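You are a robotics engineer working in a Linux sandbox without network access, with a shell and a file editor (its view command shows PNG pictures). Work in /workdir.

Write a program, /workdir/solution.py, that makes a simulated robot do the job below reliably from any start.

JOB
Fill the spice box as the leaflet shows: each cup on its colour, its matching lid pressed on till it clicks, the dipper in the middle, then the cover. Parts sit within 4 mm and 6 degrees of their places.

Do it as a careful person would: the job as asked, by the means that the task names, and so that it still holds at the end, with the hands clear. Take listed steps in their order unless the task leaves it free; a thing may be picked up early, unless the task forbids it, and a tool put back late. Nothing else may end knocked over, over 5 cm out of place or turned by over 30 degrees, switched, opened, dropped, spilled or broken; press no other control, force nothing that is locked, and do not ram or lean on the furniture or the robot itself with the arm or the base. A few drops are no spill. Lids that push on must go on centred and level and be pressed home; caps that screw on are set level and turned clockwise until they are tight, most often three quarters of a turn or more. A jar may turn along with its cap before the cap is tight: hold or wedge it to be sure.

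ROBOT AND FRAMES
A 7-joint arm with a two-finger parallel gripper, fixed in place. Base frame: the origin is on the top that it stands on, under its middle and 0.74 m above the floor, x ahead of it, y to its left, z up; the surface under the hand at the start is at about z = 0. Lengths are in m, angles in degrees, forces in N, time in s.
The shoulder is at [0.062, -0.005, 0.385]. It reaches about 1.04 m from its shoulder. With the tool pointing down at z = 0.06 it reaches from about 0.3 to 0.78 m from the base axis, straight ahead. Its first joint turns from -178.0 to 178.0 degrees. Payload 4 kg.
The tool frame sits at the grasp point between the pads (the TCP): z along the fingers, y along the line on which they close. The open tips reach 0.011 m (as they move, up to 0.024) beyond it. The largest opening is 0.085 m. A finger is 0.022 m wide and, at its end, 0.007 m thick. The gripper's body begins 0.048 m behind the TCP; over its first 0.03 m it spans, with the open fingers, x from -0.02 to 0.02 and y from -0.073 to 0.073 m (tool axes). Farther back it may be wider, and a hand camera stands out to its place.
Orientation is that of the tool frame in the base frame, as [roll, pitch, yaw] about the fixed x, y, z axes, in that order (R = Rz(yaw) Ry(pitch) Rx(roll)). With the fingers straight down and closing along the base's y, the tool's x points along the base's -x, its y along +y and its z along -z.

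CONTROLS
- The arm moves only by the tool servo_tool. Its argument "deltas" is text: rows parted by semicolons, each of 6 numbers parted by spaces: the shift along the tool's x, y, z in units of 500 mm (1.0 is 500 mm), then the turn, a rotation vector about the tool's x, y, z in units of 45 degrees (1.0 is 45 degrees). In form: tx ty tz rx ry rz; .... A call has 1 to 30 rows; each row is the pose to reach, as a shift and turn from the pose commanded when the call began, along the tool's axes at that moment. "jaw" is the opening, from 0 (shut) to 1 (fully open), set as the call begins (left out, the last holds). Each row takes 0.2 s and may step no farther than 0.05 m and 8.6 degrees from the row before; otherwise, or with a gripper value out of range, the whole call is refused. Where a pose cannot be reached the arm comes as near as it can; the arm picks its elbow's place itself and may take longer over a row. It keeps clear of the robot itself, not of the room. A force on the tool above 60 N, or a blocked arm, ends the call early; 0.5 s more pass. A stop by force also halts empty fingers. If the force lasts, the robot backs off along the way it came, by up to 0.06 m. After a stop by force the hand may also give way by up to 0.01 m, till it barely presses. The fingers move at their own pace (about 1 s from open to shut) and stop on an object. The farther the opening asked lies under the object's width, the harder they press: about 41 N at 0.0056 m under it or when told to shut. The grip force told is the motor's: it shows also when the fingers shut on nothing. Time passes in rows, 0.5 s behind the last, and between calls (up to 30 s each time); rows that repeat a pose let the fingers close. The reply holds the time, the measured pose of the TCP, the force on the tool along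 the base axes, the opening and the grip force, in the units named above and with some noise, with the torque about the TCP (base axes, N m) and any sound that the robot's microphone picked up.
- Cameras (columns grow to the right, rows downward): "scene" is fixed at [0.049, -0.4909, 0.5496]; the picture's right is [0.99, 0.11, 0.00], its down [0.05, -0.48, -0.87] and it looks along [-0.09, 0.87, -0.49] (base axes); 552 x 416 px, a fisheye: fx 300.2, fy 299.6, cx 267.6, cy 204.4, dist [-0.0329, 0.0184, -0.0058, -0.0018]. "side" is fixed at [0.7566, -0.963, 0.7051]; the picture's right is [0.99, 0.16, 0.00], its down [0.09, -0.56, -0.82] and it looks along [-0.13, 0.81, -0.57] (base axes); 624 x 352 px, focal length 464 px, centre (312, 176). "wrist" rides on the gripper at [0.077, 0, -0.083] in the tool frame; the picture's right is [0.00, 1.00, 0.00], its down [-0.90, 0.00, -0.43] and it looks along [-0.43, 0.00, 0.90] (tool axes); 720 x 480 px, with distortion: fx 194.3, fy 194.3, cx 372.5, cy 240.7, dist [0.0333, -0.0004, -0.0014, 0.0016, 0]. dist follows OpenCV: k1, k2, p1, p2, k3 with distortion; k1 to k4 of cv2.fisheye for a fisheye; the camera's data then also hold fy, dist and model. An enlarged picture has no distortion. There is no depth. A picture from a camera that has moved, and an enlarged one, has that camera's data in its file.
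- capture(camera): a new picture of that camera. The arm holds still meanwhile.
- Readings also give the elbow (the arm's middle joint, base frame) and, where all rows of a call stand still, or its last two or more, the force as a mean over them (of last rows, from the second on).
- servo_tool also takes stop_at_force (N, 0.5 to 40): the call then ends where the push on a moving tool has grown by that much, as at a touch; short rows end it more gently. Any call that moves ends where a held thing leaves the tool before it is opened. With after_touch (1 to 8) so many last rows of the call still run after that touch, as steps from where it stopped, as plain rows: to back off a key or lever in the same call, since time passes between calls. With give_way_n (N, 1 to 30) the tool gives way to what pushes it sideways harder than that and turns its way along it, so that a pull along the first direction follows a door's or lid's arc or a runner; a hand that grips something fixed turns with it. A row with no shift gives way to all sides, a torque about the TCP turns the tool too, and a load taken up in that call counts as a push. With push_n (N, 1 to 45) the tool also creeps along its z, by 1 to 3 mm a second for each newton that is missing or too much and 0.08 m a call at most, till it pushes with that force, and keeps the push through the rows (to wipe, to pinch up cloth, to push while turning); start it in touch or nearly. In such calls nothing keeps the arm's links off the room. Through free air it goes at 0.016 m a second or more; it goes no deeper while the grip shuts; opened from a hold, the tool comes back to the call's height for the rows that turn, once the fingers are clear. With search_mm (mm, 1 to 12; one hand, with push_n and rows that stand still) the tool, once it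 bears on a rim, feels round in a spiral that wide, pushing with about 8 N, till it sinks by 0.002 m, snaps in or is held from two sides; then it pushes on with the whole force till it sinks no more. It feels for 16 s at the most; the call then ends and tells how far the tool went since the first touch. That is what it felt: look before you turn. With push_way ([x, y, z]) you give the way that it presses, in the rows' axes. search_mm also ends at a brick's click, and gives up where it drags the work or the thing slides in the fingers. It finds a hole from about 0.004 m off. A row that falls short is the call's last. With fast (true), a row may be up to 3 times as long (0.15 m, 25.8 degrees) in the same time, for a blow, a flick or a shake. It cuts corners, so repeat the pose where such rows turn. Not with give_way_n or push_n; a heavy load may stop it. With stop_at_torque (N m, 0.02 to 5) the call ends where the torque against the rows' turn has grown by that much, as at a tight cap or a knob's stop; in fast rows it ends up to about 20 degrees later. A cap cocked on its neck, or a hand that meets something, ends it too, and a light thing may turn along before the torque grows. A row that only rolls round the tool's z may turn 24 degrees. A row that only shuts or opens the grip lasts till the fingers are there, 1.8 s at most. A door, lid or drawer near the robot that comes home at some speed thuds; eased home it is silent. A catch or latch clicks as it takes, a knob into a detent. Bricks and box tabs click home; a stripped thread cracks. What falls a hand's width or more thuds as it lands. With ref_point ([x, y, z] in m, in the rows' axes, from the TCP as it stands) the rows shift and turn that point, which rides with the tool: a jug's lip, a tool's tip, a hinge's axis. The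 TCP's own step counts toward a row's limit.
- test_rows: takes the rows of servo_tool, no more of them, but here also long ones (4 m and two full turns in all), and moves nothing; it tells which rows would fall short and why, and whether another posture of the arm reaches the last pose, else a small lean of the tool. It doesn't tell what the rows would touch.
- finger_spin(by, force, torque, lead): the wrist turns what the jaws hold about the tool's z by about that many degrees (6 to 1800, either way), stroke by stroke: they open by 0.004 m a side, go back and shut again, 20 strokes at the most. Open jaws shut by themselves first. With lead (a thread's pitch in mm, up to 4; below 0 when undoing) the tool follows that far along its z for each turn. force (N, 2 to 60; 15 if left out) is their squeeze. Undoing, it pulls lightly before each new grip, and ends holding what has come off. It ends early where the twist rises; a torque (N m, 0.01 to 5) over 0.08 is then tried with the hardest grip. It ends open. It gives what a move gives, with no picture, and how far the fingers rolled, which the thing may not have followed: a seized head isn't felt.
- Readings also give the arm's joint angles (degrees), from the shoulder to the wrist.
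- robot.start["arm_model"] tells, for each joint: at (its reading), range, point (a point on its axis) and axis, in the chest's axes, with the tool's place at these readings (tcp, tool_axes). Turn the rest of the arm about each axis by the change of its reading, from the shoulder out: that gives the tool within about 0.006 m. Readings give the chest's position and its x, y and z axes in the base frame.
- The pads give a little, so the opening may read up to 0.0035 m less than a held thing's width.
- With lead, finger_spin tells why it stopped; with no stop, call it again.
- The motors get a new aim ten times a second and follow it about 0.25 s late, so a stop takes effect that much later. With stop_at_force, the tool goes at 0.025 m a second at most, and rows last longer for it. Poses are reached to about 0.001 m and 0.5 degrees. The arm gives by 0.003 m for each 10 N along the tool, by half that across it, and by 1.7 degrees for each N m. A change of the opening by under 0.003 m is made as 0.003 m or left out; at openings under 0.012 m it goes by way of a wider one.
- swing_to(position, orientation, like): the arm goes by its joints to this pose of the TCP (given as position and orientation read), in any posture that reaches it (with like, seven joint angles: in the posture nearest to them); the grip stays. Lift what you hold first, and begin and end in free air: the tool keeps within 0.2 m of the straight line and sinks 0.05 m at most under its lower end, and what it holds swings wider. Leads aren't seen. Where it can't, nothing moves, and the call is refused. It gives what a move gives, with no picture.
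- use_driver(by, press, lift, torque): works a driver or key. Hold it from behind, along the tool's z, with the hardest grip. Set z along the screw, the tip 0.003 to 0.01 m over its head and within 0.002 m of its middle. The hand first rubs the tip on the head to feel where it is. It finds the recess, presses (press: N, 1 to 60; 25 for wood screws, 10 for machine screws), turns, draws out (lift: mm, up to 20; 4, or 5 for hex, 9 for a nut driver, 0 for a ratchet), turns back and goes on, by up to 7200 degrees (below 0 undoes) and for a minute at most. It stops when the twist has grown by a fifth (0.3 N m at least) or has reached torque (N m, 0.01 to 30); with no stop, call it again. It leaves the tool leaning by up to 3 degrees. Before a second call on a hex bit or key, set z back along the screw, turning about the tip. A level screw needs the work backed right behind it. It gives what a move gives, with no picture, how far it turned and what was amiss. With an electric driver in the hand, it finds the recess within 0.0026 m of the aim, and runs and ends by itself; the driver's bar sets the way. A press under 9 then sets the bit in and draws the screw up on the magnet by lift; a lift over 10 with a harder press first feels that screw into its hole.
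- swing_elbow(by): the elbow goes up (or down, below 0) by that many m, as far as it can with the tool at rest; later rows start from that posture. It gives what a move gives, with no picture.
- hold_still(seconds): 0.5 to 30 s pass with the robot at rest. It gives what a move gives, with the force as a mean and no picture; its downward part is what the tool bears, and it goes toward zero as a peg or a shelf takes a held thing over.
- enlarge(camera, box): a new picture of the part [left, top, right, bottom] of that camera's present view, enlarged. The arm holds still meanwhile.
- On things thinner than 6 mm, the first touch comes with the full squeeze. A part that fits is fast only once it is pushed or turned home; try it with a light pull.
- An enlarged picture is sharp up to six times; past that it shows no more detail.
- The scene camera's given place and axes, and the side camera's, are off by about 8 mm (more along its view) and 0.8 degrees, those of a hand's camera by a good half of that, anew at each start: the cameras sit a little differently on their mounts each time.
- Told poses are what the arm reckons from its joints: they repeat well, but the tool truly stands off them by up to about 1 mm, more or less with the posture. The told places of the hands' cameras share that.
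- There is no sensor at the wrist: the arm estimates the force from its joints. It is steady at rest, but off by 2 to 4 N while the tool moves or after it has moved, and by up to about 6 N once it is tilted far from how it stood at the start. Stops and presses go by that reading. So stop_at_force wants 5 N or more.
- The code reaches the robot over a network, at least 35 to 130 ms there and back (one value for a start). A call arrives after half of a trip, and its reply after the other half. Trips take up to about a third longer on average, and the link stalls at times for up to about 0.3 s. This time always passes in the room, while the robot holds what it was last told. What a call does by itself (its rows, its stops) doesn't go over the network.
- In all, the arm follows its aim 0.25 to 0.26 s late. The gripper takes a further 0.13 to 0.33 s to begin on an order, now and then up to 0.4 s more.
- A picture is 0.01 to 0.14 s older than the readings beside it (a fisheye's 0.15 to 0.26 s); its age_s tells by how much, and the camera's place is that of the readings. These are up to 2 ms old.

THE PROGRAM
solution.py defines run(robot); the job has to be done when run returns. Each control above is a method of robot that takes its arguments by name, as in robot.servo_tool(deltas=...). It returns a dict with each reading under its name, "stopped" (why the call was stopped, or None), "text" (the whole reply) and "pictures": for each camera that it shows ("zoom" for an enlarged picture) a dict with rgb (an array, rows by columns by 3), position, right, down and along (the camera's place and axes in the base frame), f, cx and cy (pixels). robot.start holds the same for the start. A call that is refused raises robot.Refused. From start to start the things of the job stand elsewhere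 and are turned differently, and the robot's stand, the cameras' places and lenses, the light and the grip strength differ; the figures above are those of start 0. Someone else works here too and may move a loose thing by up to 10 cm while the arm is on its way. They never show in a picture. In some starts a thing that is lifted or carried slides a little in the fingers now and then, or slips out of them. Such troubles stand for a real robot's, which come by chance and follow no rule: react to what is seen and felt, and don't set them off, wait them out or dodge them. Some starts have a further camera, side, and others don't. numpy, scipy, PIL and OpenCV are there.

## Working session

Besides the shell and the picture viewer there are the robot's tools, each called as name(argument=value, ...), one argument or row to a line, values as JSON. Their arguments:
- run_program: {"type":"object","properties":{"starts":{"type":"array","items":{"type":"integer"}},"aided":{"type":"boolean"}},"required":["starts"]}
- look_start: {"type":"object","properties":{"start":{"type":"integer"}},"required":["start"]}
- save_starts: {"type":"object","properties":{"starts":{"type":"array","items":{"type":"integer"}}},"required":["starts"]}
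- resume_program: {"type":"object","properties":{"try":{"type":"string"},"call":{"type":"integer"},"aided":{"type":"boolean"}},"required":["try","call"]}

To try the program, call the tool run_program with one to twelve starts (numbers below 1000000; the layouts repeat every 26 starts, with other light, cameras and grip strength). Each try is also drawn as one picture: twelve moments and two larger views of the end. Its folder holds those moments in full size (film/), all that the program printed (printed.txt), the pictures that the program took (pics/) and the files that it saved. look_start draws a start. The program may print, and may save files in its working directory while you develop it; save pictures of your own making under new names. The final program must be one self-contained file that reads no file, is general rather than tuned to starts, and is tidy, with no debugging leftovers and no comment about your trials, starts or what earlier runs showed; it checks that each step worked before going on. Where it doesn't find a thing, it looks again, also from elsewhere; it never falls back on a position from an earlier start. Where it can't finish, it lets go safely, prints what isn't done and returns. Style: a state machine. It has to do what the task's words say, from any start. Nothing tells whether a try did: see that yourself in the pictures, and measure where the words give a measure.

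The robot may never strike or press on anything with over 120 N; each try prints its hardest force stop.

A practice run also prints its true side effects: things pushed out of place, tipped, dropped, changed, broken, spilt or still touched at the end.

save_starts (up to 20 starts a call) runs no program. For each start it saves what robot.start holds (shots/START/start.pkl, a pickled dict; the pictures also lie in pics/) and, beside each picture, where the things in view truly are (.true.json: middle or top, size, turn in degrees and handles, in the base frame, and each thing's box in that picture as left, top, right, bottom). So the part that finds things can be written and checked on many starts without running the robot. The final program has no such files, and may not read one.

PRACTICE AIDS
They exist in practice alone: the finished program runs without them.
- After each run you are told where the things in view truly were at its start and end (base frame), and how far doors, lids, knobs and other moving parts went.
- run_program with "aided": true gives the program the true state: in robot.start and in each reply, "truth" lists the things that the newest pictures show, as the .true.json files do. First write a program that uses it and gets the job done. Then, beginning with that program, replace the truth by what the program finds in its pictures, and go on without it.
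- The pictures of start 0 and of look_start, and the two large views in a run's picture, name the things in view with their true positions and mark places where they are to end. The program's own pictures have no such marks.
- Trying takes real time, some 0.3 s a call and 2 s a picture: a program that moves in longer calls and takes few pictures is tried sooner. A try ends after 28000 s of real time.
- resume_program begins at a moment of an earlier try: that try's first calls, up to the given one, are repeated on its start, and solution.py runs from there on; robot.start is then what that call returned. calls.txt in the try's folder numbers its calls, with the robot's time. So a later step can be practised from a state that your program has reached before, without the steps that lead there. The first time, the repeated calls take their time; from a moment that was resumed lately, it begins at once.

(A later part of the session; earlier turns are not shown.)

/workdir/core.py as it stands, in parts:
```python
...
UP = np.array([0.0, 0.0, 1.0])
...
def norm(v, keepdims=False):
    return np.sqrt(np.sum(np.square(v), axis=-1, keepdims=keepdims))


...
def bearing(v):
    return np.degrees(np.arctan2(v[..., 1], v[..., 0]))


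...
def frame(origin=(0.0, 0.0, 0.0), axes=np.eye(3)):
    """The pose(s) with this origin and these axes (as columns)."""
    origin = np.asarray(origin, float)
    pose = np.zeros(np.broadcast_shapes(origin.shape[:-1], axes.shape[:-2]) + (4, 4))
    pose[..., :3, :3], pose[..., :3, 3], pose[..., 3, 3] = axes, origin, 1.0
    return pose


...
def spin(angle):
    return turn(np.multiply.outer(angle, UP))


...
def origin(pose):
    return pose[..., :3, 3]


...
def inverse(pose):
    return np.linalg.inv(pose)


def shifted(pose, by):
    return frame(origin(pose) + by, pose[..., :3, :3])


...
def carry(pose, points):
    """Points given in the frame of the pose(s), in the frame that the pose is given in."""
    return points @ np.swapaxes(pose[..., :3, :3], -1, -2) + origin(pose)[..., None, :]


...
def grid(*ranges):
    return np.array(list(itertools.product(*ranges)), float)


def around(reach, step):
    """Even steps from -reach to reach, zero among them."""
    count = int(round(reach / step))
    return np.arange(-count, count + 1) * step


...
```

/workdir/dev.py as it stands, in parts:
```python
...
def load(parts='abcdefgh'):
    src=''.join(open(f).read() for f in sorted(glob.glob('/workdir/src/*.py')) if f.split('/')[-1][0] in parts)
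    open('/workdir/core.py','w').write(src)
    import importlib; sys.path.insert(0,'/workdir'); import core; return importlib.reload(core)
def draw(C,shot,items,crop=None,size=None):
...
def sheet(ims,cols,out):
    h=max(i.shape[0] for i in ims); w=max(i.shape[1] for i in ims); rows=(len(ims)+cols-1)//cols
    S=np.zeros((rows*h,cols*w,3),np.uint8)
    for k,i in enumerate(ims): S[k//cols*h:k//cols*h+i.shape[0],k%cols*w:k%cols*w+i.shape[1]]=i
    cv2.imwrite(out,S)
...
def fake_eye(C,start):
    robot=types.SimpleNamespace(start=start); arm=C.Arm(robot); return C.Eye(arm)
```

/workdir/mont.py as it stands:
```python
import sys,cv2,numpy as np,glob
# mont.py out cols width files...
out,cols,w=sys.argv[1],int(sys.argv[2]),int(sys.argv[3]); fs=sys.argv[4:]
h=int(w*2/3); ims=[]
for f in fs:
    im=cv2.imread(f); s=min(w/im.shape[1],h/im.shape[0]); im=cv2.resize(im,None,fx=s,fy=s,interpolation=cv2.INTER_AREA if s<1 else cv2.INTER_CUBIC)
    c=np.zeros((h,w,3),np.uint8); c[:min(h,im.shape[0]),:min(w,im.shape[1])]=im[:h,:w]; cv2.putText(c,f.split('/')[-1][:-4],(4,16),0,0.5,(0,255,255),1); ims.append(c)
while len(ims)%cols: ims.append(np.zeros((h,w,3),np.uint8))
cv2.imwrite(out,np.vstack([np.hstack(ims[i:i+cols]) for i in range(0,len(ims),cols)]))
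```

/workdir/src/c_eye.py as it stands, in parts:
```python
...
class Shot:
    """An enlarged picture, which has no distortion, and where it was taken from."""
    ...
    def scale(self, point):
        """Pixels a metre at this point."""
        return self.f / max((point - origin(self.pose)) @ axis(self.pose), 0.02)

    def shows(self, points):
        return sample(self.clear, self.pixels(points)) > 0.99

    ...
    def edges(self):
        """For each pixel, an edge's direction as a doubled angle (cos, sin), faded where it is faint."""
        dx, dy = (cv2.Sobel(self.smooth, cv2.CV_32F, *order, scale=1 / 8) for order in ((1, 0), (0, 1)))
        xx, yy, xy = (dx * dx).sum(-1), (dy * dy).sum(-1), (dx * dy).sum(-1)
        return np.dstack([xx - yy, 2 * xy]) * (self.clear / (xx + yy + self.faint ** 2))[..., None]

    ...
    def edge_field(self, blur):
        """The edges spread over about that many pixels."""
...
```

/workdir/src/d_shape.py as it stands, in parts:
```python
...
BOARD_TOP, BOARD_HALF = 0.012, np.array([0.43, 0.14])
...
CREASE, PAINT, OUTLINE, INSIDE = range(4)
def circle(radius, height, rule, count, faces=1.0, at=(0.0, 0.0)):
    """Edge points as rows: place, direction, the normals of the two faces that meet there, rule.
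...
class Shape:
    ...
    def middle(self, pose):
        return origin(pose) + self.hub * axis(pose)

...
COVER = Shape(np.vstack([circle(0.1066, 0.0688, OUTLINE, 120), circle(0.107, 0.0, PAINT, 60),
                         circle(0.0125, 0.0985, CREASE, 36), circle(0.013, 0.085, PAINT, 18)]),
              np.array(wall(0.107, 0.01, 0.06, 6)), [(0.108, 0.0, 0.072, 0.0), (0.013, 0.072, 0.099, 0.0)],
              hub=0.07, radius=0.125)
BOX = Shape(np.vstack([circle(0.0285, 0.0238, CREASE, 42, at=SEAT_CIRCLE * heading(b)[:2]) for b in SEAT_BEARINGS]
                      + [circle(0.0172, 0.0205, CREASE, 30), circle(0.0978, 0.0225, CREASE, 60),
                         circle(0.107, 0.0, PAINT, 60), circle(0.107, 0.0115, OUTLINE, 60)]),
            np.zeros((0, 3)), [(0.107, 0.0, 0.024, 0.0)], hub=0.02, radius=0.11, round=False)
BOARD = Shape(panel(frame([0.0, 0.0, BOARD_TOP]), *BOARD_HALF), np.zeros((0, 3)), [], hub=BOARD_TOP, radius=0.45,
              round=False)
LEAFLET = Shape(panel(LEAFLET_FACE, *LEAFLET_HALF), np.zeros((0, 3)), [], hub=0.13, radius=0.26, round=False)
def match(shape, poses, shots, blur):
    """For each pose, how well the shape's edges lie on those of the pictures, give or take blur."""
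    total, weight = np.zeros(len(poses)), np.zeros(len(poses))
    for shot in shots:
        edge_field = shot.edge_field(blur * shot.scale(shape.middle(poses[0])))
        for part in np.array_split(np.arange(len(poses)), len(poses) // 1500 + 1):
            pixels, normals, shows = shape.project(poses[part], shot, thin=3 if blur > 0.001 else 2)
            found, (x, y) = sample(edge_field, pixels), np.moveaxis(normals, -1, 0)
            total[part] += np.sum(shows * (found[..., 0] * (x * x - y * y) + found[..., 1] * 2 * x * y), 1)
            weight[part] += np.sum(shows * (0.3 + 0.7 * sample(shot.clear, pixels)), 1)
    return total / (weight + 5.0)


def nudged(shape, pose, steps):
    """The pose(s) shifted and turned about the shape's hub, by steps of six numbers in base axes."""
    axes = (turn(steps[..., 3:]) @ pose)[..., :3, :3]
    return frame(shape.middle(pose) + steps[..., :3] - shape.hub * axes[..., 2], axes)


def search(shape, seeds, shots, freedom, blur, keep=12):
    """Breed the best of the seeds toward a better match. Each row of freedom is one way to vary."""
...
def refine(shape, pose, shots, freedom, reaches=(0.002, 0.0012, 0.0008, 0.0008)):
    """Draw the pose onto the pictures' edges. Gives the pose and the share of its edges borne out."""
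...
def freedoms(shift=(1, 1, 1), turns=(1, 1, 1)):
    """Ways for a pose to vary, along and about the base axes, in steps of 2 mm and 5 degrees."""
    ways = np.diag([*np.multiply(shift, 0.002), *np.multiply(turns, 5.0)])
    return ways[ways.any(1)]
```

run_program(
  starts=[0,1,6,9,15],
  aided=true,
)

```text
start 0: the program ran to its end; ended at 54 s after 29 calls; force stops 0; side effects: none; picture: runs/009_start0/film.png
truly, at the start (base frame, m): spice box middle [0.532, -0.201, 0.024], turned -132.0 degrees; chilli cup middle [0.293, 0.233, 0.033], turned -61.0 degrees; turmeric cup middle [0.459, -0.032, 0.033], turned 135.0 degrees; pepper cup middle [0.533, 0.014, 0.033], turned -135.0 degrees; cardamom cup middle [0.425, 0.25, 0.021], turned -37.0 degrees; salt cup middle [0.462, 0.095, 0.033], turned 135.0 degrees; brass dipper middle [0.219, 0.209, 0.03], turned -30.0 degrees; spice box cover middle [0.844, -0.371, 0.062], turned 133.0 degrees; red knobbed lid middle [0.332, -0.035, 0.025], turned 135.0 degrees; yellow knobbed lid middle [0.33, 0.114, 0.025], turned -127.0 degrees; black knobbed lid middle [0.215, 0.03, 0.025], turned -71.0 degrees; green knobbed lid middle [0.373, 0.055, 0.025], turned -135.0 degrees; white knobbed lid middle [0.37, -0.107, 0.025], turned -151.0 degrees; spice box leaflet middle [0.692, 0.112, 0.133], turned -48.0 degrees; pale work board middle [0.547, -0.12, 0.006], turned -45.0 degrees
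truly, at the end (base frame, m): spice box middle [0.532, -0.201, 0.024], turned -132.0 degrees; chilli cup middle [0.293, 0.233, 0.033], turned -61.0 degrees; turmeric cup middle [0.459, -0.032, 0.033], turned 135.0 degrees; pepper cup middle [0.533, 0.014, 0.033], turned -135.0 degrees; cardamom cup middle [0.425, 0.25, 0.021], turned -37.0 degrees; salt cup middle [0.462, 0.095, 0.033], turned 135.0 degrees; brass dipper middle [0.219, 0.209, 0.03], turned -30.0 degrees; spice box cover middle [0.844, -0.371, 0.062], turned 133.0 degrees; red knobbed lid middle [0.332, -0.035, 0.025], turned 135.0 degrees; yellow knobbed lid middle [0.33, 0.114, 0.025], turned -127.0 degrees; black knobbed lid middle [0.215, 0.03, 0.025], turned -71.0 degrees; green knobbed lid middle [0.373, 0.055, 0.025], turned -135.0 degrees; white knobbed lid middle [0.37, -0.107, 0.025], turned -151.0 degrees
truly, parts that move: light switch rocker turns from -7 (shut) to 7 (open) degrees: 7 at the start, 7 to 7 on the way, 7 at the end; door lever turns from 0 (shut) to 40 (open) degrees: -0 at the start, -0 to -0 on the way, -0 at the end
[(0, -4), (99, 8), (-99, 8), (-35, 20), (35, 20)]
elbow 0.6271 185

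start 1: the program ran to its end; ended at 46 s after 27 calls; force stops 0; side effects: none; picture: runs/009_start1/film.png
truly, at the start (base frame, m): spice box middle [0.296, -0.054, 0.024], turned -46.0 degrees; chilli cup middle [0.803, 0.187, 0.021], turned 43.0 degrees; turmeric cup middle [0.463, 0.036, 0.033], turned 45.0 degrees; pepper cup middle [0.53, -0.052, 0.033], turned 125.0 degrees; cardamom cup middle [0.753, 0.129, 0.033], turned -163.0 degrees; salt cup middle [0.59, 0.033, 0.033], turned 45.0 degrees; brass dipper middle [0.637, 0.317, 0.03], turned 57.0 degrees; spice box cover middle [0.163, -0.264, 0.062], turned 45.0 degrees; red knobbed lid middle [0.432, 0.187, 0.025], turned -138.0 degrees; yellow knobbed lid middle [0.614, 0.131, 0.025], turned -46.0 degrees; black knobbed lid middle [0.51, 0.276, 0.025], turned 31.0 degrees; green knobbed lid middle [0.498, 0.124, 0.025], turned 74.0 degrees; white knobbed lid middle [0.384, 0.086, 0.025], turned 149.0 degrees
truly, at the end (base frame, m): spice box middle [0.296, -0.054, 0.024], turned -46.0 degrees; chilli cup middle [0.803, 0.187, 0.021], turned 43.0 degrees; turmeric cup middle [0.463, 0.036, 0.033], turned 45.0 degrees; pepper cup middle [0.53, -0.052, 0.033], turned 125.0 degrees; cardamom cup middle [0.753, 0.129, 0.033], turned -163.0 degrees; salt cup middle [0.59, 0.033, 0.033], turned 45.0 degrees; brass dipper middle [0.637, 0.317, 0.03], turned 57.0 degrees; spice box cover middle [0.163, -0.264, 0.062], turned 45.0 degrees; red knobbed lid middle [0.432, 0.187, 0.025], turned -138.0 degrees; yellow knobbed lid middle [0.614, 0.131, 0.025], turned -46.0 degrees; black knobbed lid middle [0.51, 0.276, 0.025], turned 31.0 degrees; green knobbed lid middle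 [0.498, 0.124, 0.025], turned 74.0 degrees; white knobbed lid middle [0.384, 0.086, 0.025], turned 149.0 degrees
truly, parts that move: light switch rocker turns from -7 (shut) to 7 (open) degrees: 7 at the start, 7 to 7 on the way, 7 at the end
[(0, 8), (78, 8), (-78, 8), (-155, -4), (-28, 20)]
elbow 0.623 160

start 6: the program ran to its end; ended at 48 s after 27 calls; force stops 0; side effects: none; picture: runs/009_start6/film.png
truly, at the start (base frame, m): spice box middle [0.389, 0.0, 0.024], turned -44.0 degrees; chilli cup middle [0.741, 0.164, 0.033], turned 167.0 degrees; turmeric cup middle [0.535, 0.108, 0.033], turned 45.0 degrees; pepper cup middle [0.569, 0.047, 0.033], turned -148.0 degrees; cardamom cup middle [0.853, 0.267, 0.021], turned -22.0 degrees; salt cup middle [0.67, 0.099, 0.033], turned 60.0 degrees; brass dipper middle [0.8, 0.333, 0.014], turned 131.0 degrees; spice box cover middle [0.234, -0.193, 0.062], turned 45.0 degrees; red knobbed lid middle [0.531, 0.234, 0.025], turned 45.0 degrees; yellow knobbed lid middle [0.682, 0.243, 0.025], turned -18.0 degrees; black knobbed lid middle [0.593, 0.382, 0.021], turned 126.0 degrees; green knobbed lid middle [0.596, 0.169, 0.025], turned 45.0 degrees; white knobbed lid middle [0.432, 0.22, 0.021], turned 32.0 degrees; spice box leaflet middle [0.627, -0.189, 0.133], turned -134.0 degrees; orange t-shirt middle [0.338, -0.482, 0.036], its own corners (two of the hem, then the upper outer ends) [[0.398, -0.535, 0.005], [0.341, -0.489, 0.005], [0.373, -0.377, 0.005], [0.323, -0.575, 0.005]], the middle of its top edge [0.295, -0.406, 0.009], 20% lying open; laundry tub middle [0.347, -0.477, 0.035], turned -135.0 degrees
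truly, at the end (base frame, m): spice box middle [0.389, 0.0, 0.024], turned -44.0 degrees; chilli cup middle [0.741, 0.164, 0.033], turned 167.0 degrees; turmeric cup middle [0.535, 0.108, 0.033], turned 45.0 degrees; pepper cup middle [0.569, 0.047, 0.033], turned -148.0 degrees; cardamom cup middle [0.853, 0.267, 0.021], turned -22.0 degrees; salt cup middle [0.67, 0.099, 0.033], turned 60.0 degrees; brass dipper middle [0.8, 0.333, 0.014], turned 131.0 degrees; spice box cover middle [0.234, -0.193, 0.062], turned 45.0 degrees; red knobbed lid middle [0.531, 0.234, 0.025], turned 45.0 degrees; yellow knobbed lid middle [0.682, 0.243, 0.025], turned -18.0 degrees; black knobbed lid middle [0.593, 0.382, 0.021], turned 126.0 degrees; green knobbed lid middle [0.596, 0.169, 0.025], turned 45.0 degrees; white knobbed lid middle [0.432, 0.22, 0.021], turned 32.0 degrees
truly, parts that move: light switch rocker turns from -7 (shut) to 7 (open) degrees: 7 at the start, 7 to 7 on the way, 7 at the end
[(0, -4), (96, 8), (-96, 8), (-31, 20), (31, 20)]
elbow 0.6461 164

start 9: the program ran to its end; ended at 52 s after 29 calls; force stops 0; side effects: none; picture: runs/009_start9/film.png
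truly, at the start (base frame, m): spice box middle [0.277, -0.334, 0.024], turned 88.0 degrees; chilli cup middle [0.784, -0.348, 0.021], turned -88.0 degrees; turmeric cup middle [0.453, -0.302, 0.033], turned 0.0 degrees; pepper cup middle [0.471, -0.391, 0.033], turned 11.0 degrees; cardamom cup middle [0.646, -0.48, 0.021], turned -29.0 degrees; salt cup middle [0.575, -0.386, 0.033], turned 8.0 degrees; brass dipper middle [0.75, -0.202, 0.042], turned 90.0 degrees; spice box cover middle [0.028, -0.302, 0.062], turned 0.0 degrees; red knobbed lid middle [0.498, -0.196, 0.025], turned 121.0 degrees; yellow knobbed lid middle [0.628, -0.273, 0.025], turned -89.0 degrees; black knobbed lid middle [0.637, -0.174, 0.025], turned -93.0 degrees; green knobbed lid middle [0.549, -0.295, 0.025], turned -65.0 degrees; white knobbed lid middle [0.403, -0.149, 0.021], turned 97.0 degrees; pale work board middle [0.328, -0.302, 0.006], turned 180.0 degrees
truly, at the end (base frame, m): spice box middle [0.277, -0.334, 0.024], turned 88.0 degrees; chilli cup middle [0.784, -0.348, 0.021], turned -88.0 degrees; turmeric cup middle [0.453, -0.302, 0.033], turned 0.0 degrees; pepper cup middle [0.471, -0.391, 0.033], turned 11.0 degrees; cardamom cup middle [0.646, -0.48, 0.021], turned -29.0 degrees; salt cup middle [0.575, -0.386, 0.033], turned 8.0 degrees; brass dipper middle [0.75, -0.202, 0.042], turned 90.0 degrees; spice box cover middle [0.028, -0.302, 0.062], turned 0.0 degrees; red knobbed lid middle [0.498, -0.196, 0.025], turned 121.0 degrees; yellow knobbed lid middle [0.628, -0.273, 0.025], turned -89.0 degrees; black knobbed lid middle [0.637, -0.174, 0.025], turned -93.0 degrees; green knobbed lid middle [0.549, -0.295, 0.025], turned -65.0 degrees; white knobbed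 lid middle [0.403, -0.149, 0.021], turned 97.0 degrees
[(0, -4), (-98, 8), (98, 8), (33, 20), (-33, 20)]
elbow 0.6229 174

start 15: the program ran to its end; ended at 50 s after 28 calls; force stops 0; side effects: none; picture: runs/009_start15/film.png
truly, at the start (base frame, m): spice box middle [0.283, 0.199, 0.024], turned -92.0 degrees; chilli cup middle [0.482, 0.621, 0.021], turned 64.0 degrees; turmeric cup middle [0.294, 0.352, 0.033], turned -175.0 degrees; pepper cup middle [0.363, 0.349, 0.033], turned -81.0 degrees; cardamom cup middle [0.343, 0.654, 0.033], turned 180.0 degrees; salt cup middle [0.39, 0.447, 0.033], turned 52.0 degrees; brass dipper middle [0.252, 0.731, 0.008], turned 21.0 degrees; spice box cover middle [0.276, -0.055, 0.062], turned 88.0 degrees; red knobbed lid middle [0.198, 0.459, 0.025], turned 88.0 degrees; yellow knobbed lid middle [0.292, 0.543, 0.025], turned 88.0 degrees; black knobbed lid middle [0.12, 0.54, 0.013], turned -37.0 degrees; green knobbed lid middle [0.29, 0.456, 0.025], turned 88.0 degrees; white knobbed lid middle [0.196, 0.372, 0.025], turned 88.0 degrees; spice box leaflet middle [0.569, 0.239, 0.133], turned -92.0 degrees; pale work board middle [0.284, 0.244, 0.006], turned -92.0 degrees
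truly, at the end (base frame, m): spice box middle [0.283, 0.199, 0.024], turned -92.0 degrees; chilli cup middle [0.482, 0.621, 0.021], turned 64.0 degrees; turmeric cup middle [0.294, 0.352, 0.033], turned -175.0 degrees; pepper cup middle [0.363, 0.349, 0.033], turned -81.0 degrees; cardamom cup middle [0.343, 0.654, 0.033], turned 180.0 degrees; salt cup middle [0.39, 0.447, 0.033], turned 52.0 degrees; brass dipper middle [0.252, 0.731, 0.008], turned 21.0 degrees; spice box cover middle [0.276, -0.055, 0.062], turned 88.0 degrees; red knobbed lid middle [0.198, 0.459, 0.025], turned 88.0 degrees; yellow knobbed lid middle [0.292, 0.543, 0.025], turned 88.0 degrees; black knobbed lid middle [0.12, 0.54, 0.013], turned -37.0 degrees; green knobbed lid middle [0.29, 0.456, 0.025], turned 88.0 degrees; white knobbed lid middle [0.196, 0.372, 0.025], turned 88.0 degrees
truly, parts that move: light switch rocker turns from -7 (shut) to 7 (open) degrees: 7 at the start, 7 to 7 on the way, 7 at the end
[(0, -4), (95, 8), (-95, 8), (-30, 20), (30, 20)]
elbow 0.653 174
```

```bash
cd /workdir; python mont.py v/a.png 4 480 $(ls runs/009_start6/pics/*zoom*.png | head -13) $(ls runs/009_start15/pics/*zoom*.png | sed -n '2p;3p;12p'); cat runs/009_start6/pics/003_zoom.json 2>/dev/null || cat $(ls runs/009_start6/pics/*zoom.json | head -1)
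```

```text
{"position": [0.1313, -0.4044, 0.4483], "right": [-0.9845, -0.1754, -0.0038], "down": [-0.1732, 0.9684, 0.1795], "along": [-0.0278, 0.1774, -0.9837], "f": 204.1, "cx": 363.8, "cy": 240.5, "age_s": 0.018}
```

View /workdir/v/a.png

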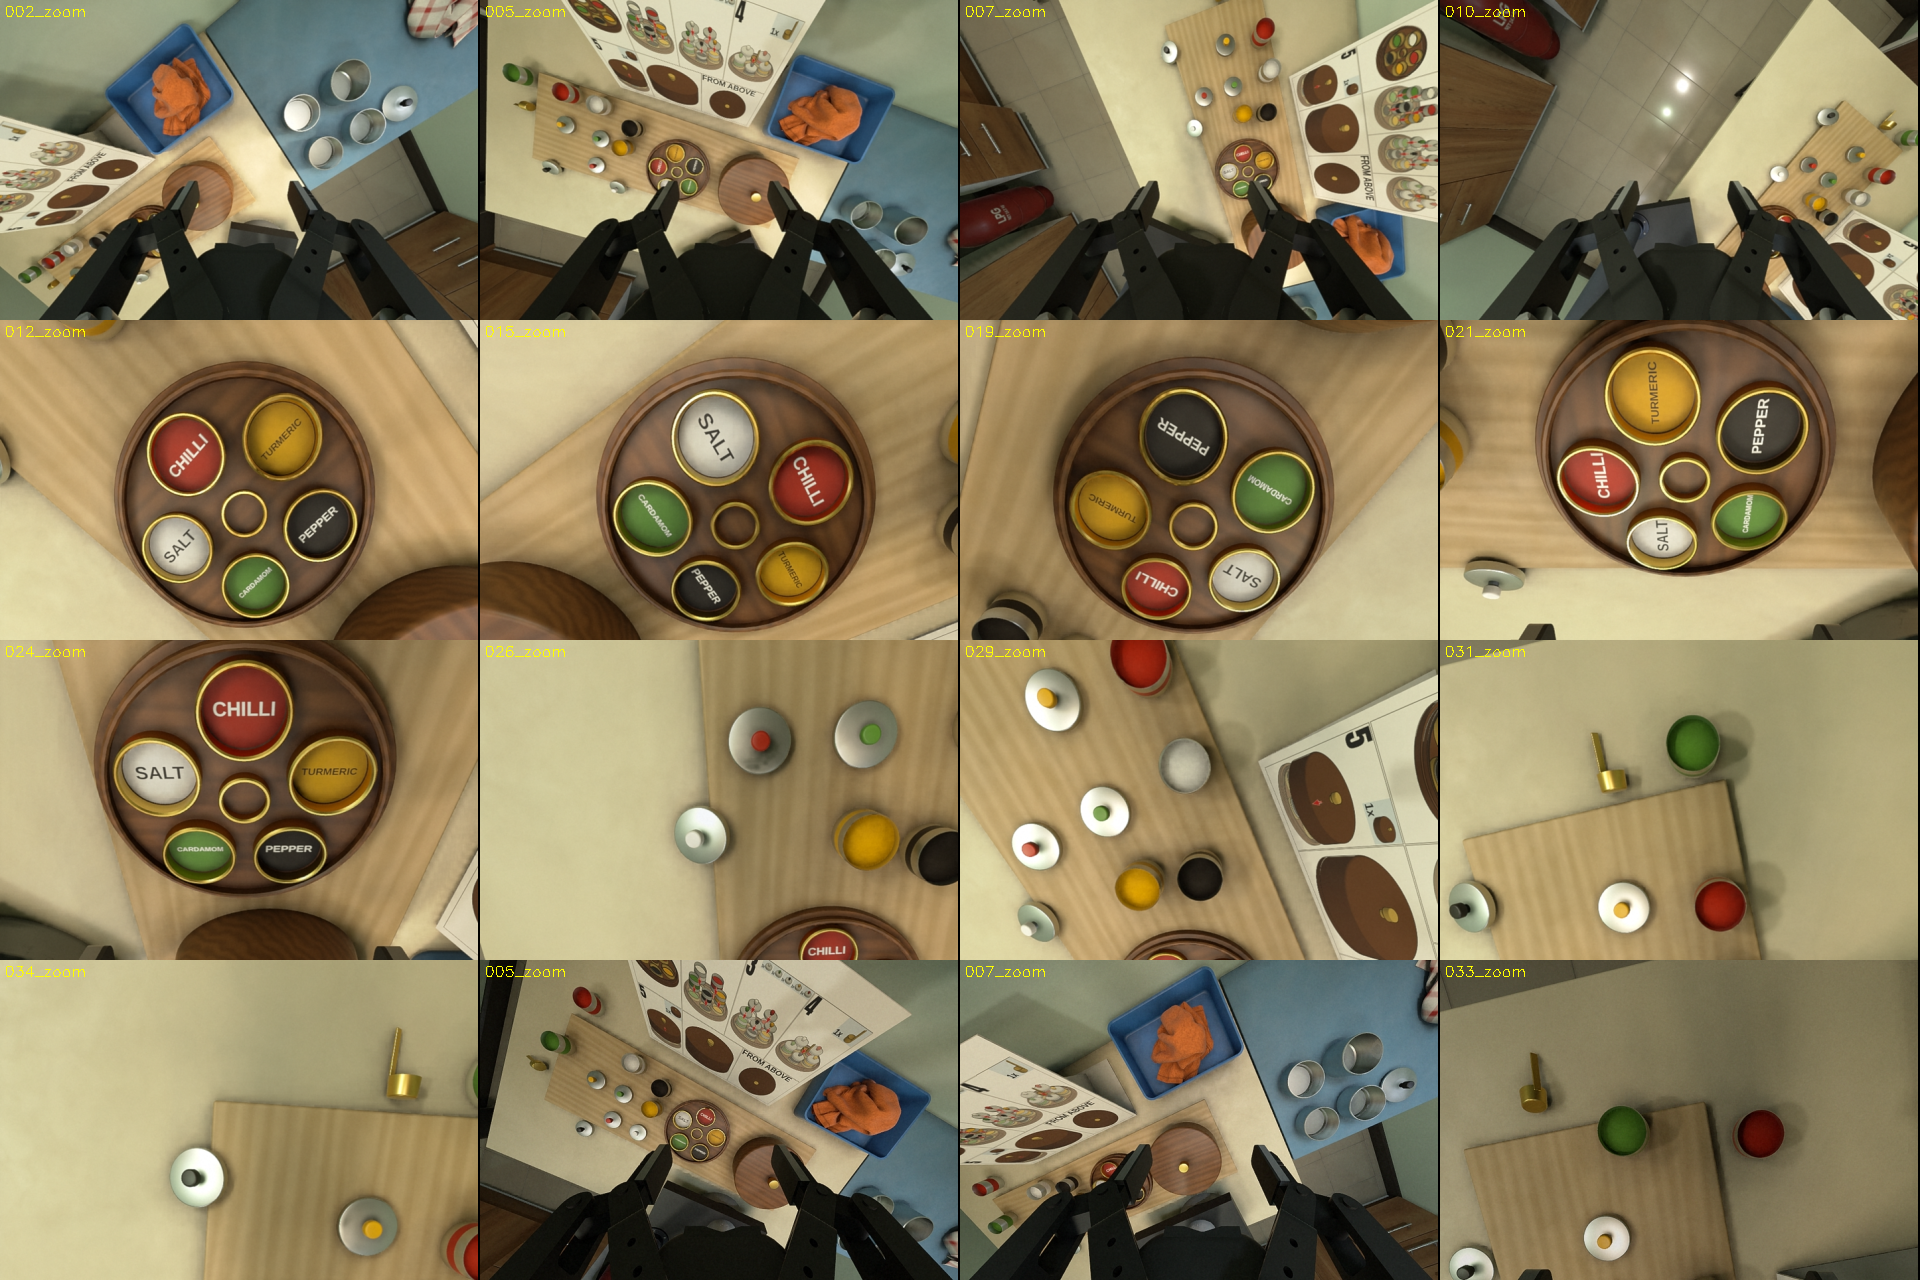

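```bash
cd /workdir; python - <<'E'
s=open('src/d_shape.py').read()
s=s.replace("edge_field = shot.edge_field(blur * shot.scale(shape.middle(poses[0])))","edge_field = shot.edge_field(blur * shot.scale(shape.middle(poses).mean(0)))")
open('src/d_shape.py','w').write(s)
E
cat > src/f_find.py <<'E'
# ---------------------------------------------------------------------------------------------
# Finding things
# ---------------------------------------------------------------------------------------------

SLIDES, SLIDES_AND_SPINS = freedoms((1, 1, 0), (0, 0, 0)), freedoms((1, 1, 0), (0, 0, 1))
RIM = Shape(np.vstack([circle(0.107, 0.0, PAINT, 48), circle(0.107, 0.0115, OUTLINE, 72)]), np.zeros((0, 3)), [],
            hub=0.01, radius=0.11)


def patch(middle, reach, step, height):
    """Points of a level square grid."""
    return grid(middle[0] + around(reach, step), middle[1] + around(reach, step), [height])


def peaks(places, scores, apart, count):
    """The best places, no two of them nearer than apart."""
    found = []
    while len(found) < count and scores.max(initial=0.0) > 0:
        found.append(places[scores.argmax()])
        scores = np.where(norm(places - found[-1]) < apart, 0.0, scores)
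    return found


def likely_places(shape, places, shots, blur, count):
    """Where the upright shape looks most like what one of the pictures shows."""
    scores = np.zeros(len(places))
    for shot in shots:
        inside = np.flatnonzero(shot.frames(places + shape.hub * UP))
        if len(inside):
            scores[inside] = np.maximum(scores[inside], match(shape, frame(places[inside]), [shot], blur))
    return peaks(places, scores, 0.6 * shape.radius, count)


def fit(shape, seeds, shots, freedom, blur):
    """The shape's best pose near the seeds, and the share of its edges that the pictures bear out."""
    shots = [shot for shot in shots if shot.frames(carry(seeds[0], shape.edges[:, :3])).mean() > 0.4]
    if not shots:
        return seeds[0], 0.0
    spread = np.where(np.abs(freedom[:, :3]).any(1, keepdims=True), blur / 0.002, min(1.0, 0.1 / shape.radius))
    return refine(shape, search(shape, seeds, shots, freedom * spread, blur), shots, freedom)


def seeds_round(shape, pose, reach, step, yaws=(0.0,)):
    """The pose, shifted about on the level and spun by each of the yaws."""
    return nudged(shape, pose, grid(around(reach, step), around(reach, step), [0], [0], [0], yaws))


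def find_box(places, shots):
    return max((fit(BOX, seeds_round(BOX, frame(place), 0.008, 0.004, np.arange(0, 72, 6)), shots,
                    SLIDES_AND_SPINS, 0.003) for place in likely_places(RIM, places, shots, 0.005, 8)),
               key=lambda found: found[1], default=(None, 0.0))


def find_cover(places, shots):
    return max((fit(COVER, seeds_round(COVER, frame(place), 0.012, 0.004), shots, SLIDES, 0.003)
                for place in likely_places(COVER, places, shots, 0.005, 6)),
               key=lambda found: found[1], default=(None, 0.0))


def find_board(box, cover, shots):
    """The board that the box and the cover stand on, with its y away from the robot."""
    along = origin(cover) - origin(box)
    yaw = bearing(along * np.sign(np.cross(along, origin(box))[2]))
    seeds = shifted(spin(yaw + around(40, 2))[:, None], origin(box) * [1, 1, 0])
    seeds = (seeds @ frame(grid(around(0.2, 0.016), around(0.136, 0.008), [0]))).reshape(-1, 4, 4)
    on_it = np.abs(carry(inverse(seeds), origin(cover)[None])[:, 0, :2]) < BOARD_HALF
    return fit(BOARD, seeds[on_it.all(1)], shots, SLIDES_AND_SPINS, 0.005)


def find_leaflet(board, shots):
    seeds = board @ nudged(LEAFLET, frame(), grid(around(0.2, 0.01), 0.3 + around(0.07, 0.007), [0], [0], [0],
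                                                  around(14, 2)))
    return fit(LEAFLET, seeds[np.argsort(norm(origin(seeds) - origin(seeds).mean(0)))], shots, SLIDES_AND_SPINS, 0.005)


E
python - <<'E'
s=open('/workdir/src/c_eye.py').read()
s=s.replace('''    def shows(self, points):''','''    def frames(self, points):
        pixels = self.pixels(points)
        return np.all((pixels >= 0) & (pixels < self.rgb.shape[1::-1]), axis=-1)

    def shows(self, points):''')
open('/workdir/src/c_eye.py','w').write(s)
E
cat >> dev.py <<'E'
def survey(C,path):
    D=pickle.load(open(path,'rb')); eye=fake_eye(C,D['start'])
    S={}
    for r in D['log']: S.setdefault(r['what'],[]).append(C.Shot(eye,r['pic'],r['opening']))
    T={k:C.shifted(C.spin(float(t['yaw'])),[*t['centre'][:2],t['foot_top_z'][0]]) for k,t in D['truth'].items() if 'foot_top_z' in t}
    return eye,S,T,D['truth']
def err(C,p,t,per=360):
    if p is None: return 'None'
    return '%s %.1f'%(((p-t)[:3,3]*1000).round(1),(C.bearing(p[:3,0])-C.bearing(t[:3,0])+per/2)%per-per/2)
E
cat > t3.py <<'E'
from dev import *
C=load('abcdef'); np.set_printoptions(precision=4,suppress=True,legacy='1.25'); ims=[]
for f in sorted(glob.glob('runs/009*/survey.pkl')):
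    eye,S,T,_=survey(C,f); O=S['over']; t=time.time()
    places=C.patch([0.35,0],0.85,0.008,0.012); places=places[(C.norm(places)<1.0)&(C.norm(places)>0.2)&(places[:,0]>-0.15)]
    box,q1=C.find_box(places,O); t1=time.time()
    cov,q2=C.find_cover(places[C.norm(places-C.origin(box))>0.2],O); t2=time.time()
    brd,q3=C.find_board(box,cov,O); t3=time.time()
    lf,q4=C.find_leaflet(brd,O); t4=time.time()
    print(f[5:16],'box',err(C,box,T['spice box'],72),'%.2f'%q1,'cover',err(C,cov,T['spice box cover']),'%.2f'%q2,'board',err(C,brd,T['pale work board']),'%.2f'%q3,'leaf',err(C,lf,T['spice box leaflet']),'%.2f'%q4,np.diff([t,t1,t2,t3,t4]).round(1))
    ims+=[draw(C,s,[(C.BOX,box,(255,0,255)),(C.COVER,cov,(255,255,0)),(C.BOARD,brd,(255,0,0)),(C.LEAFLET,lf,(0,0,255))]) for s in O[1:3]]
sheet(ims[:6],3,'v/a.png')
E
python t3.py
```

```text
Traceback (most recent call last):
  File "/workdir/t3.py", line 8, in <module>
    brd,q3=C.find_board(box,cov,O); t3=time.time()
           ~~~~~~~~~~~~^^^^^^^^^^^
  File "/workdir/core.py", line 827, in find_board
    return fit(BOARD, seeds[on_it.all(1)], shots, SLIDES_AND_SPINS, 0.005)
  File "/workdir/core.py", line 796, in fit
    shots = [shot for shot in shots if shot.frames(carry(seeds[0], shape.edges[:, :3])).mean() > 0.4]
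                                                         ~~~~~^^^
IndexError: index 0 is out of bounds for axis 0 with size 0
```

View /workdir/v/a.png

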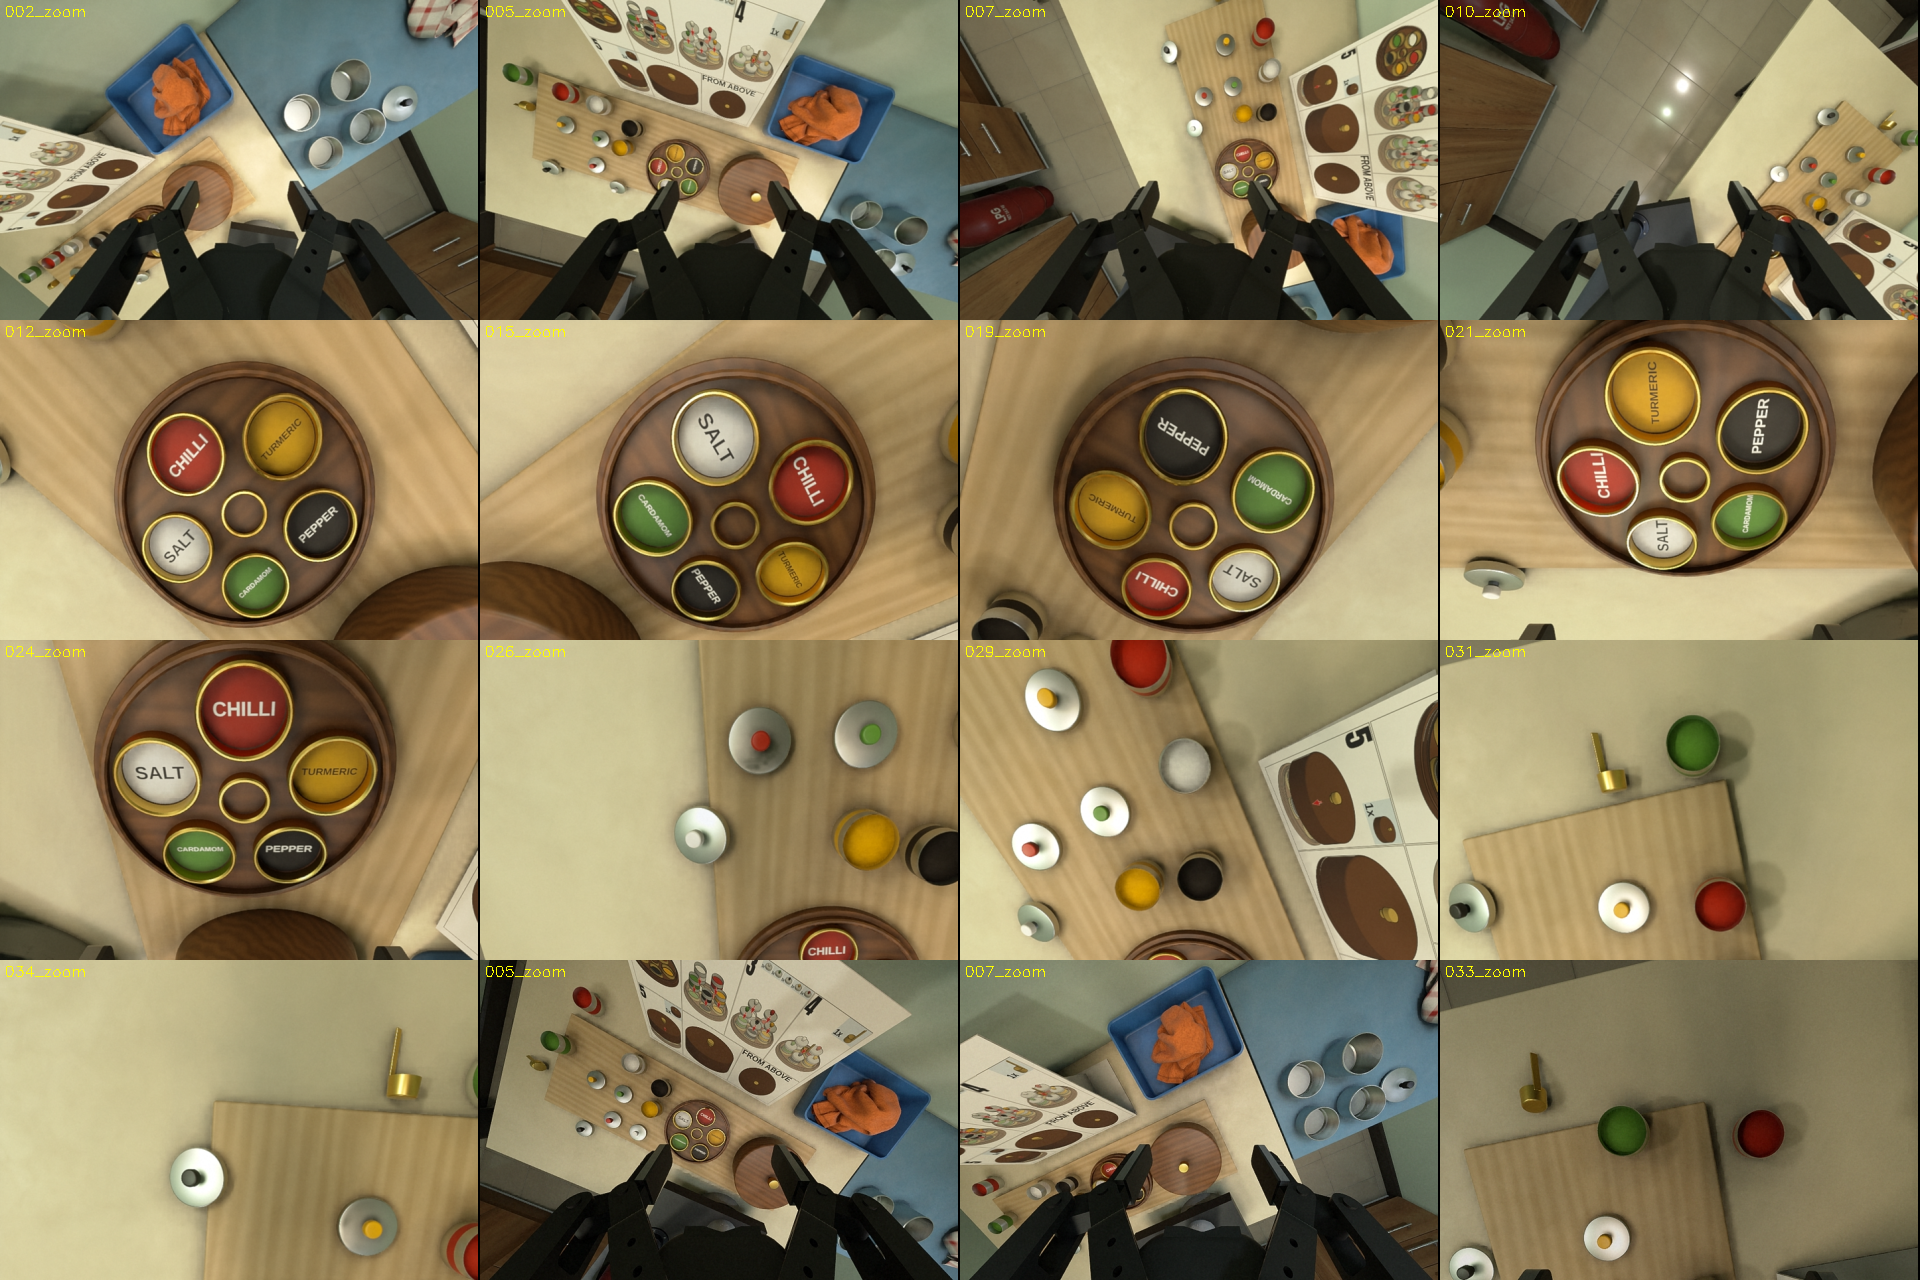

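```bash
cd /workdir; cat > t3.py <<'E'
from dev import *
C=load('abcdef'); np.set_printoptions(precision=4,suppress=True,legacy='1.25'); ims=[]
for f in sorted(glob.glob('runs/009*/survey.pkl')):
    eye,S,T,_=survey(C,f); O=S['over']; t=time.time()
    places=C.patch([0.35,0],0.85,0.008,0.012); places=places[(C.norm(places)<1.0)&(C.norm(places)>0.2)&(places[:,0]>-0.15)]
    print(f)
    for o in O:
        t=time.time(); out=[]
        for place in C.likely_places(C.RIM,places,[o],0.005,6):
            p,q=C.fit(C.BOX,C.seeds_round(C.BOX,C.frame(place),0.008,0.004,np.arange(0,72,6)),[o],C.SLIDES_AND_SPINS,0.003)
            out.append('%s%.2f/%.2f'%('*' if C.norm(C.origin(p)-C.origin(T['spice box']))<0.025 else '',q,C.match(C.BOX,p[None],[o],0.0015)[0]))
        print('  ',out,round(time.time()-t,1),round(o.faint,1),o.shows(C.carry(T['spice box'],C.BOX.edges[:,:3])).mean().round(2))
E
python t3.py
```

```text
runs/009_start0/survey.pkl
   ['*0.58/0.83', '0.28/0.25', '0.13/0.17', '0.25/0.28', '0.12/0.16', '0.07/0.11'] 0.3 2.7 1.0
   ['*0.67/0.90', '0.13/0.16', '0.18/0.19', '0.15/0.12', '0.18/0.14', '0.12/0.19'] 0.3 3.0 1.0
   ['*0.61/0.89', '0.21/0.22', '0.18/0.21', '0.17/0.23', '0.16/0.18', '0.18/0.25'] 0.3 2.8 1.0
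   ['0.14/0.16', '0.12/0.13', '0.15/0.13', '0.21/0.24', '0.24/0.25', '0.16/0.17'] 0.3 2.8 0.0
runs/009_start1/survey.pkl
   ['0.15/0.15', '0.13/0.15', '0.17/0.21', '0.18/0.16', '*0.35/0.21', '0.13/0.13'] 0.3 2.8 0.12
   ['*0.67/0.64', '0.19/0.19', '0.19/0.19', '0.17/0.21', '0.23/0.23', '0.20/0.15'] 0.3 3.2 0.45
   ['*0.66/0.85', '0.32/0.28', '0.19/0.30', '0.19/0.24', '0.11/0.11', '0.21/0.22'] 0.3 3.2 0.87
   ['0.22/0.30', '0.19/0.23', '0.19/0.16', '*0.55/0.36', '0.17/0.24', '0.15/0.16'] 0.3 3.1 0.21
runs/009_start15/survey.pkl
   ['*0.68/0.64', '0.18/0.22', '0.19/0.17', '0.18/0.22', '0.25/0.18', '0.11/0.09'] 0.3 3.6 0.48
   ['*0.67/0.81', '0.19/0.25', '0.19/0.25', '0.21/0.21', '0.22/0.26', '0.21/0.22'] 0.3 3.5 0.88
   ['0.22/0.26', '0.18/0.18', '0.23/0.19', '0.11/0.11', '0.18/0.20', '0.17/0.19'] 0.3 3.3 0.06
   ['0.16/0.17', '0.17/0.20', '0.18/0.22', '0.16/0.17', '0.15/0.17', '0.13/0.13'] 0.3 3.2 0.0
runs/009_start6/survey.pkl
   ['0.22/0.30', '0.25/0.21', '0.20/0.22', '0.18/0.16', '0.21/0.25', '0.18/0.18'] 0.3 2.8 0.0
   ['*0.54/0.73', '0.19/0.26', '0.22/0.18', '0.23/0.27', '0.16/0.21', '0.15/0.19'] 0.3 2.8 0.74
   ['*0.55/0.76', '0.14/0.17', '0.16/0.15', '0.16/0.18', '0.17/0.15', '0.19/0.18'] 0.3 3.1 0.72
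   ['0.20/0.26', '0.12/0.14', '0.06/0.14', '0.16/0.16', '0.17/0.22', '0.15/0.18'] 0.3 2.6 0.01
runs/009_start9/survey.pkl
   ['*0.62/0.83', '0.18/0.25', '0.18/0.21', '0.20/0.27', '0.19/0.18', '0.23/0.27'] 0.3 2.9 0.92
   ['*0.64/0.84', '0.15/0.18', '0.17/0.18', '0.19/0.22', '0.16/0.18', '0.19/0.19'] 0.3 3.4 0.85
   ['0.14/0.19', '0.17/0.21', '0.17/0.20', '0.14/0.17', '0.19/0.19', '0.16/0.16'] 0.3 2.8 0.0
   ['0.15/0.15', '0.15/0.19', '0.15/0.14', '0.19/0.16', '0.16/0.20', '0.15/0.13'] 0.3 2.5 0.0
```

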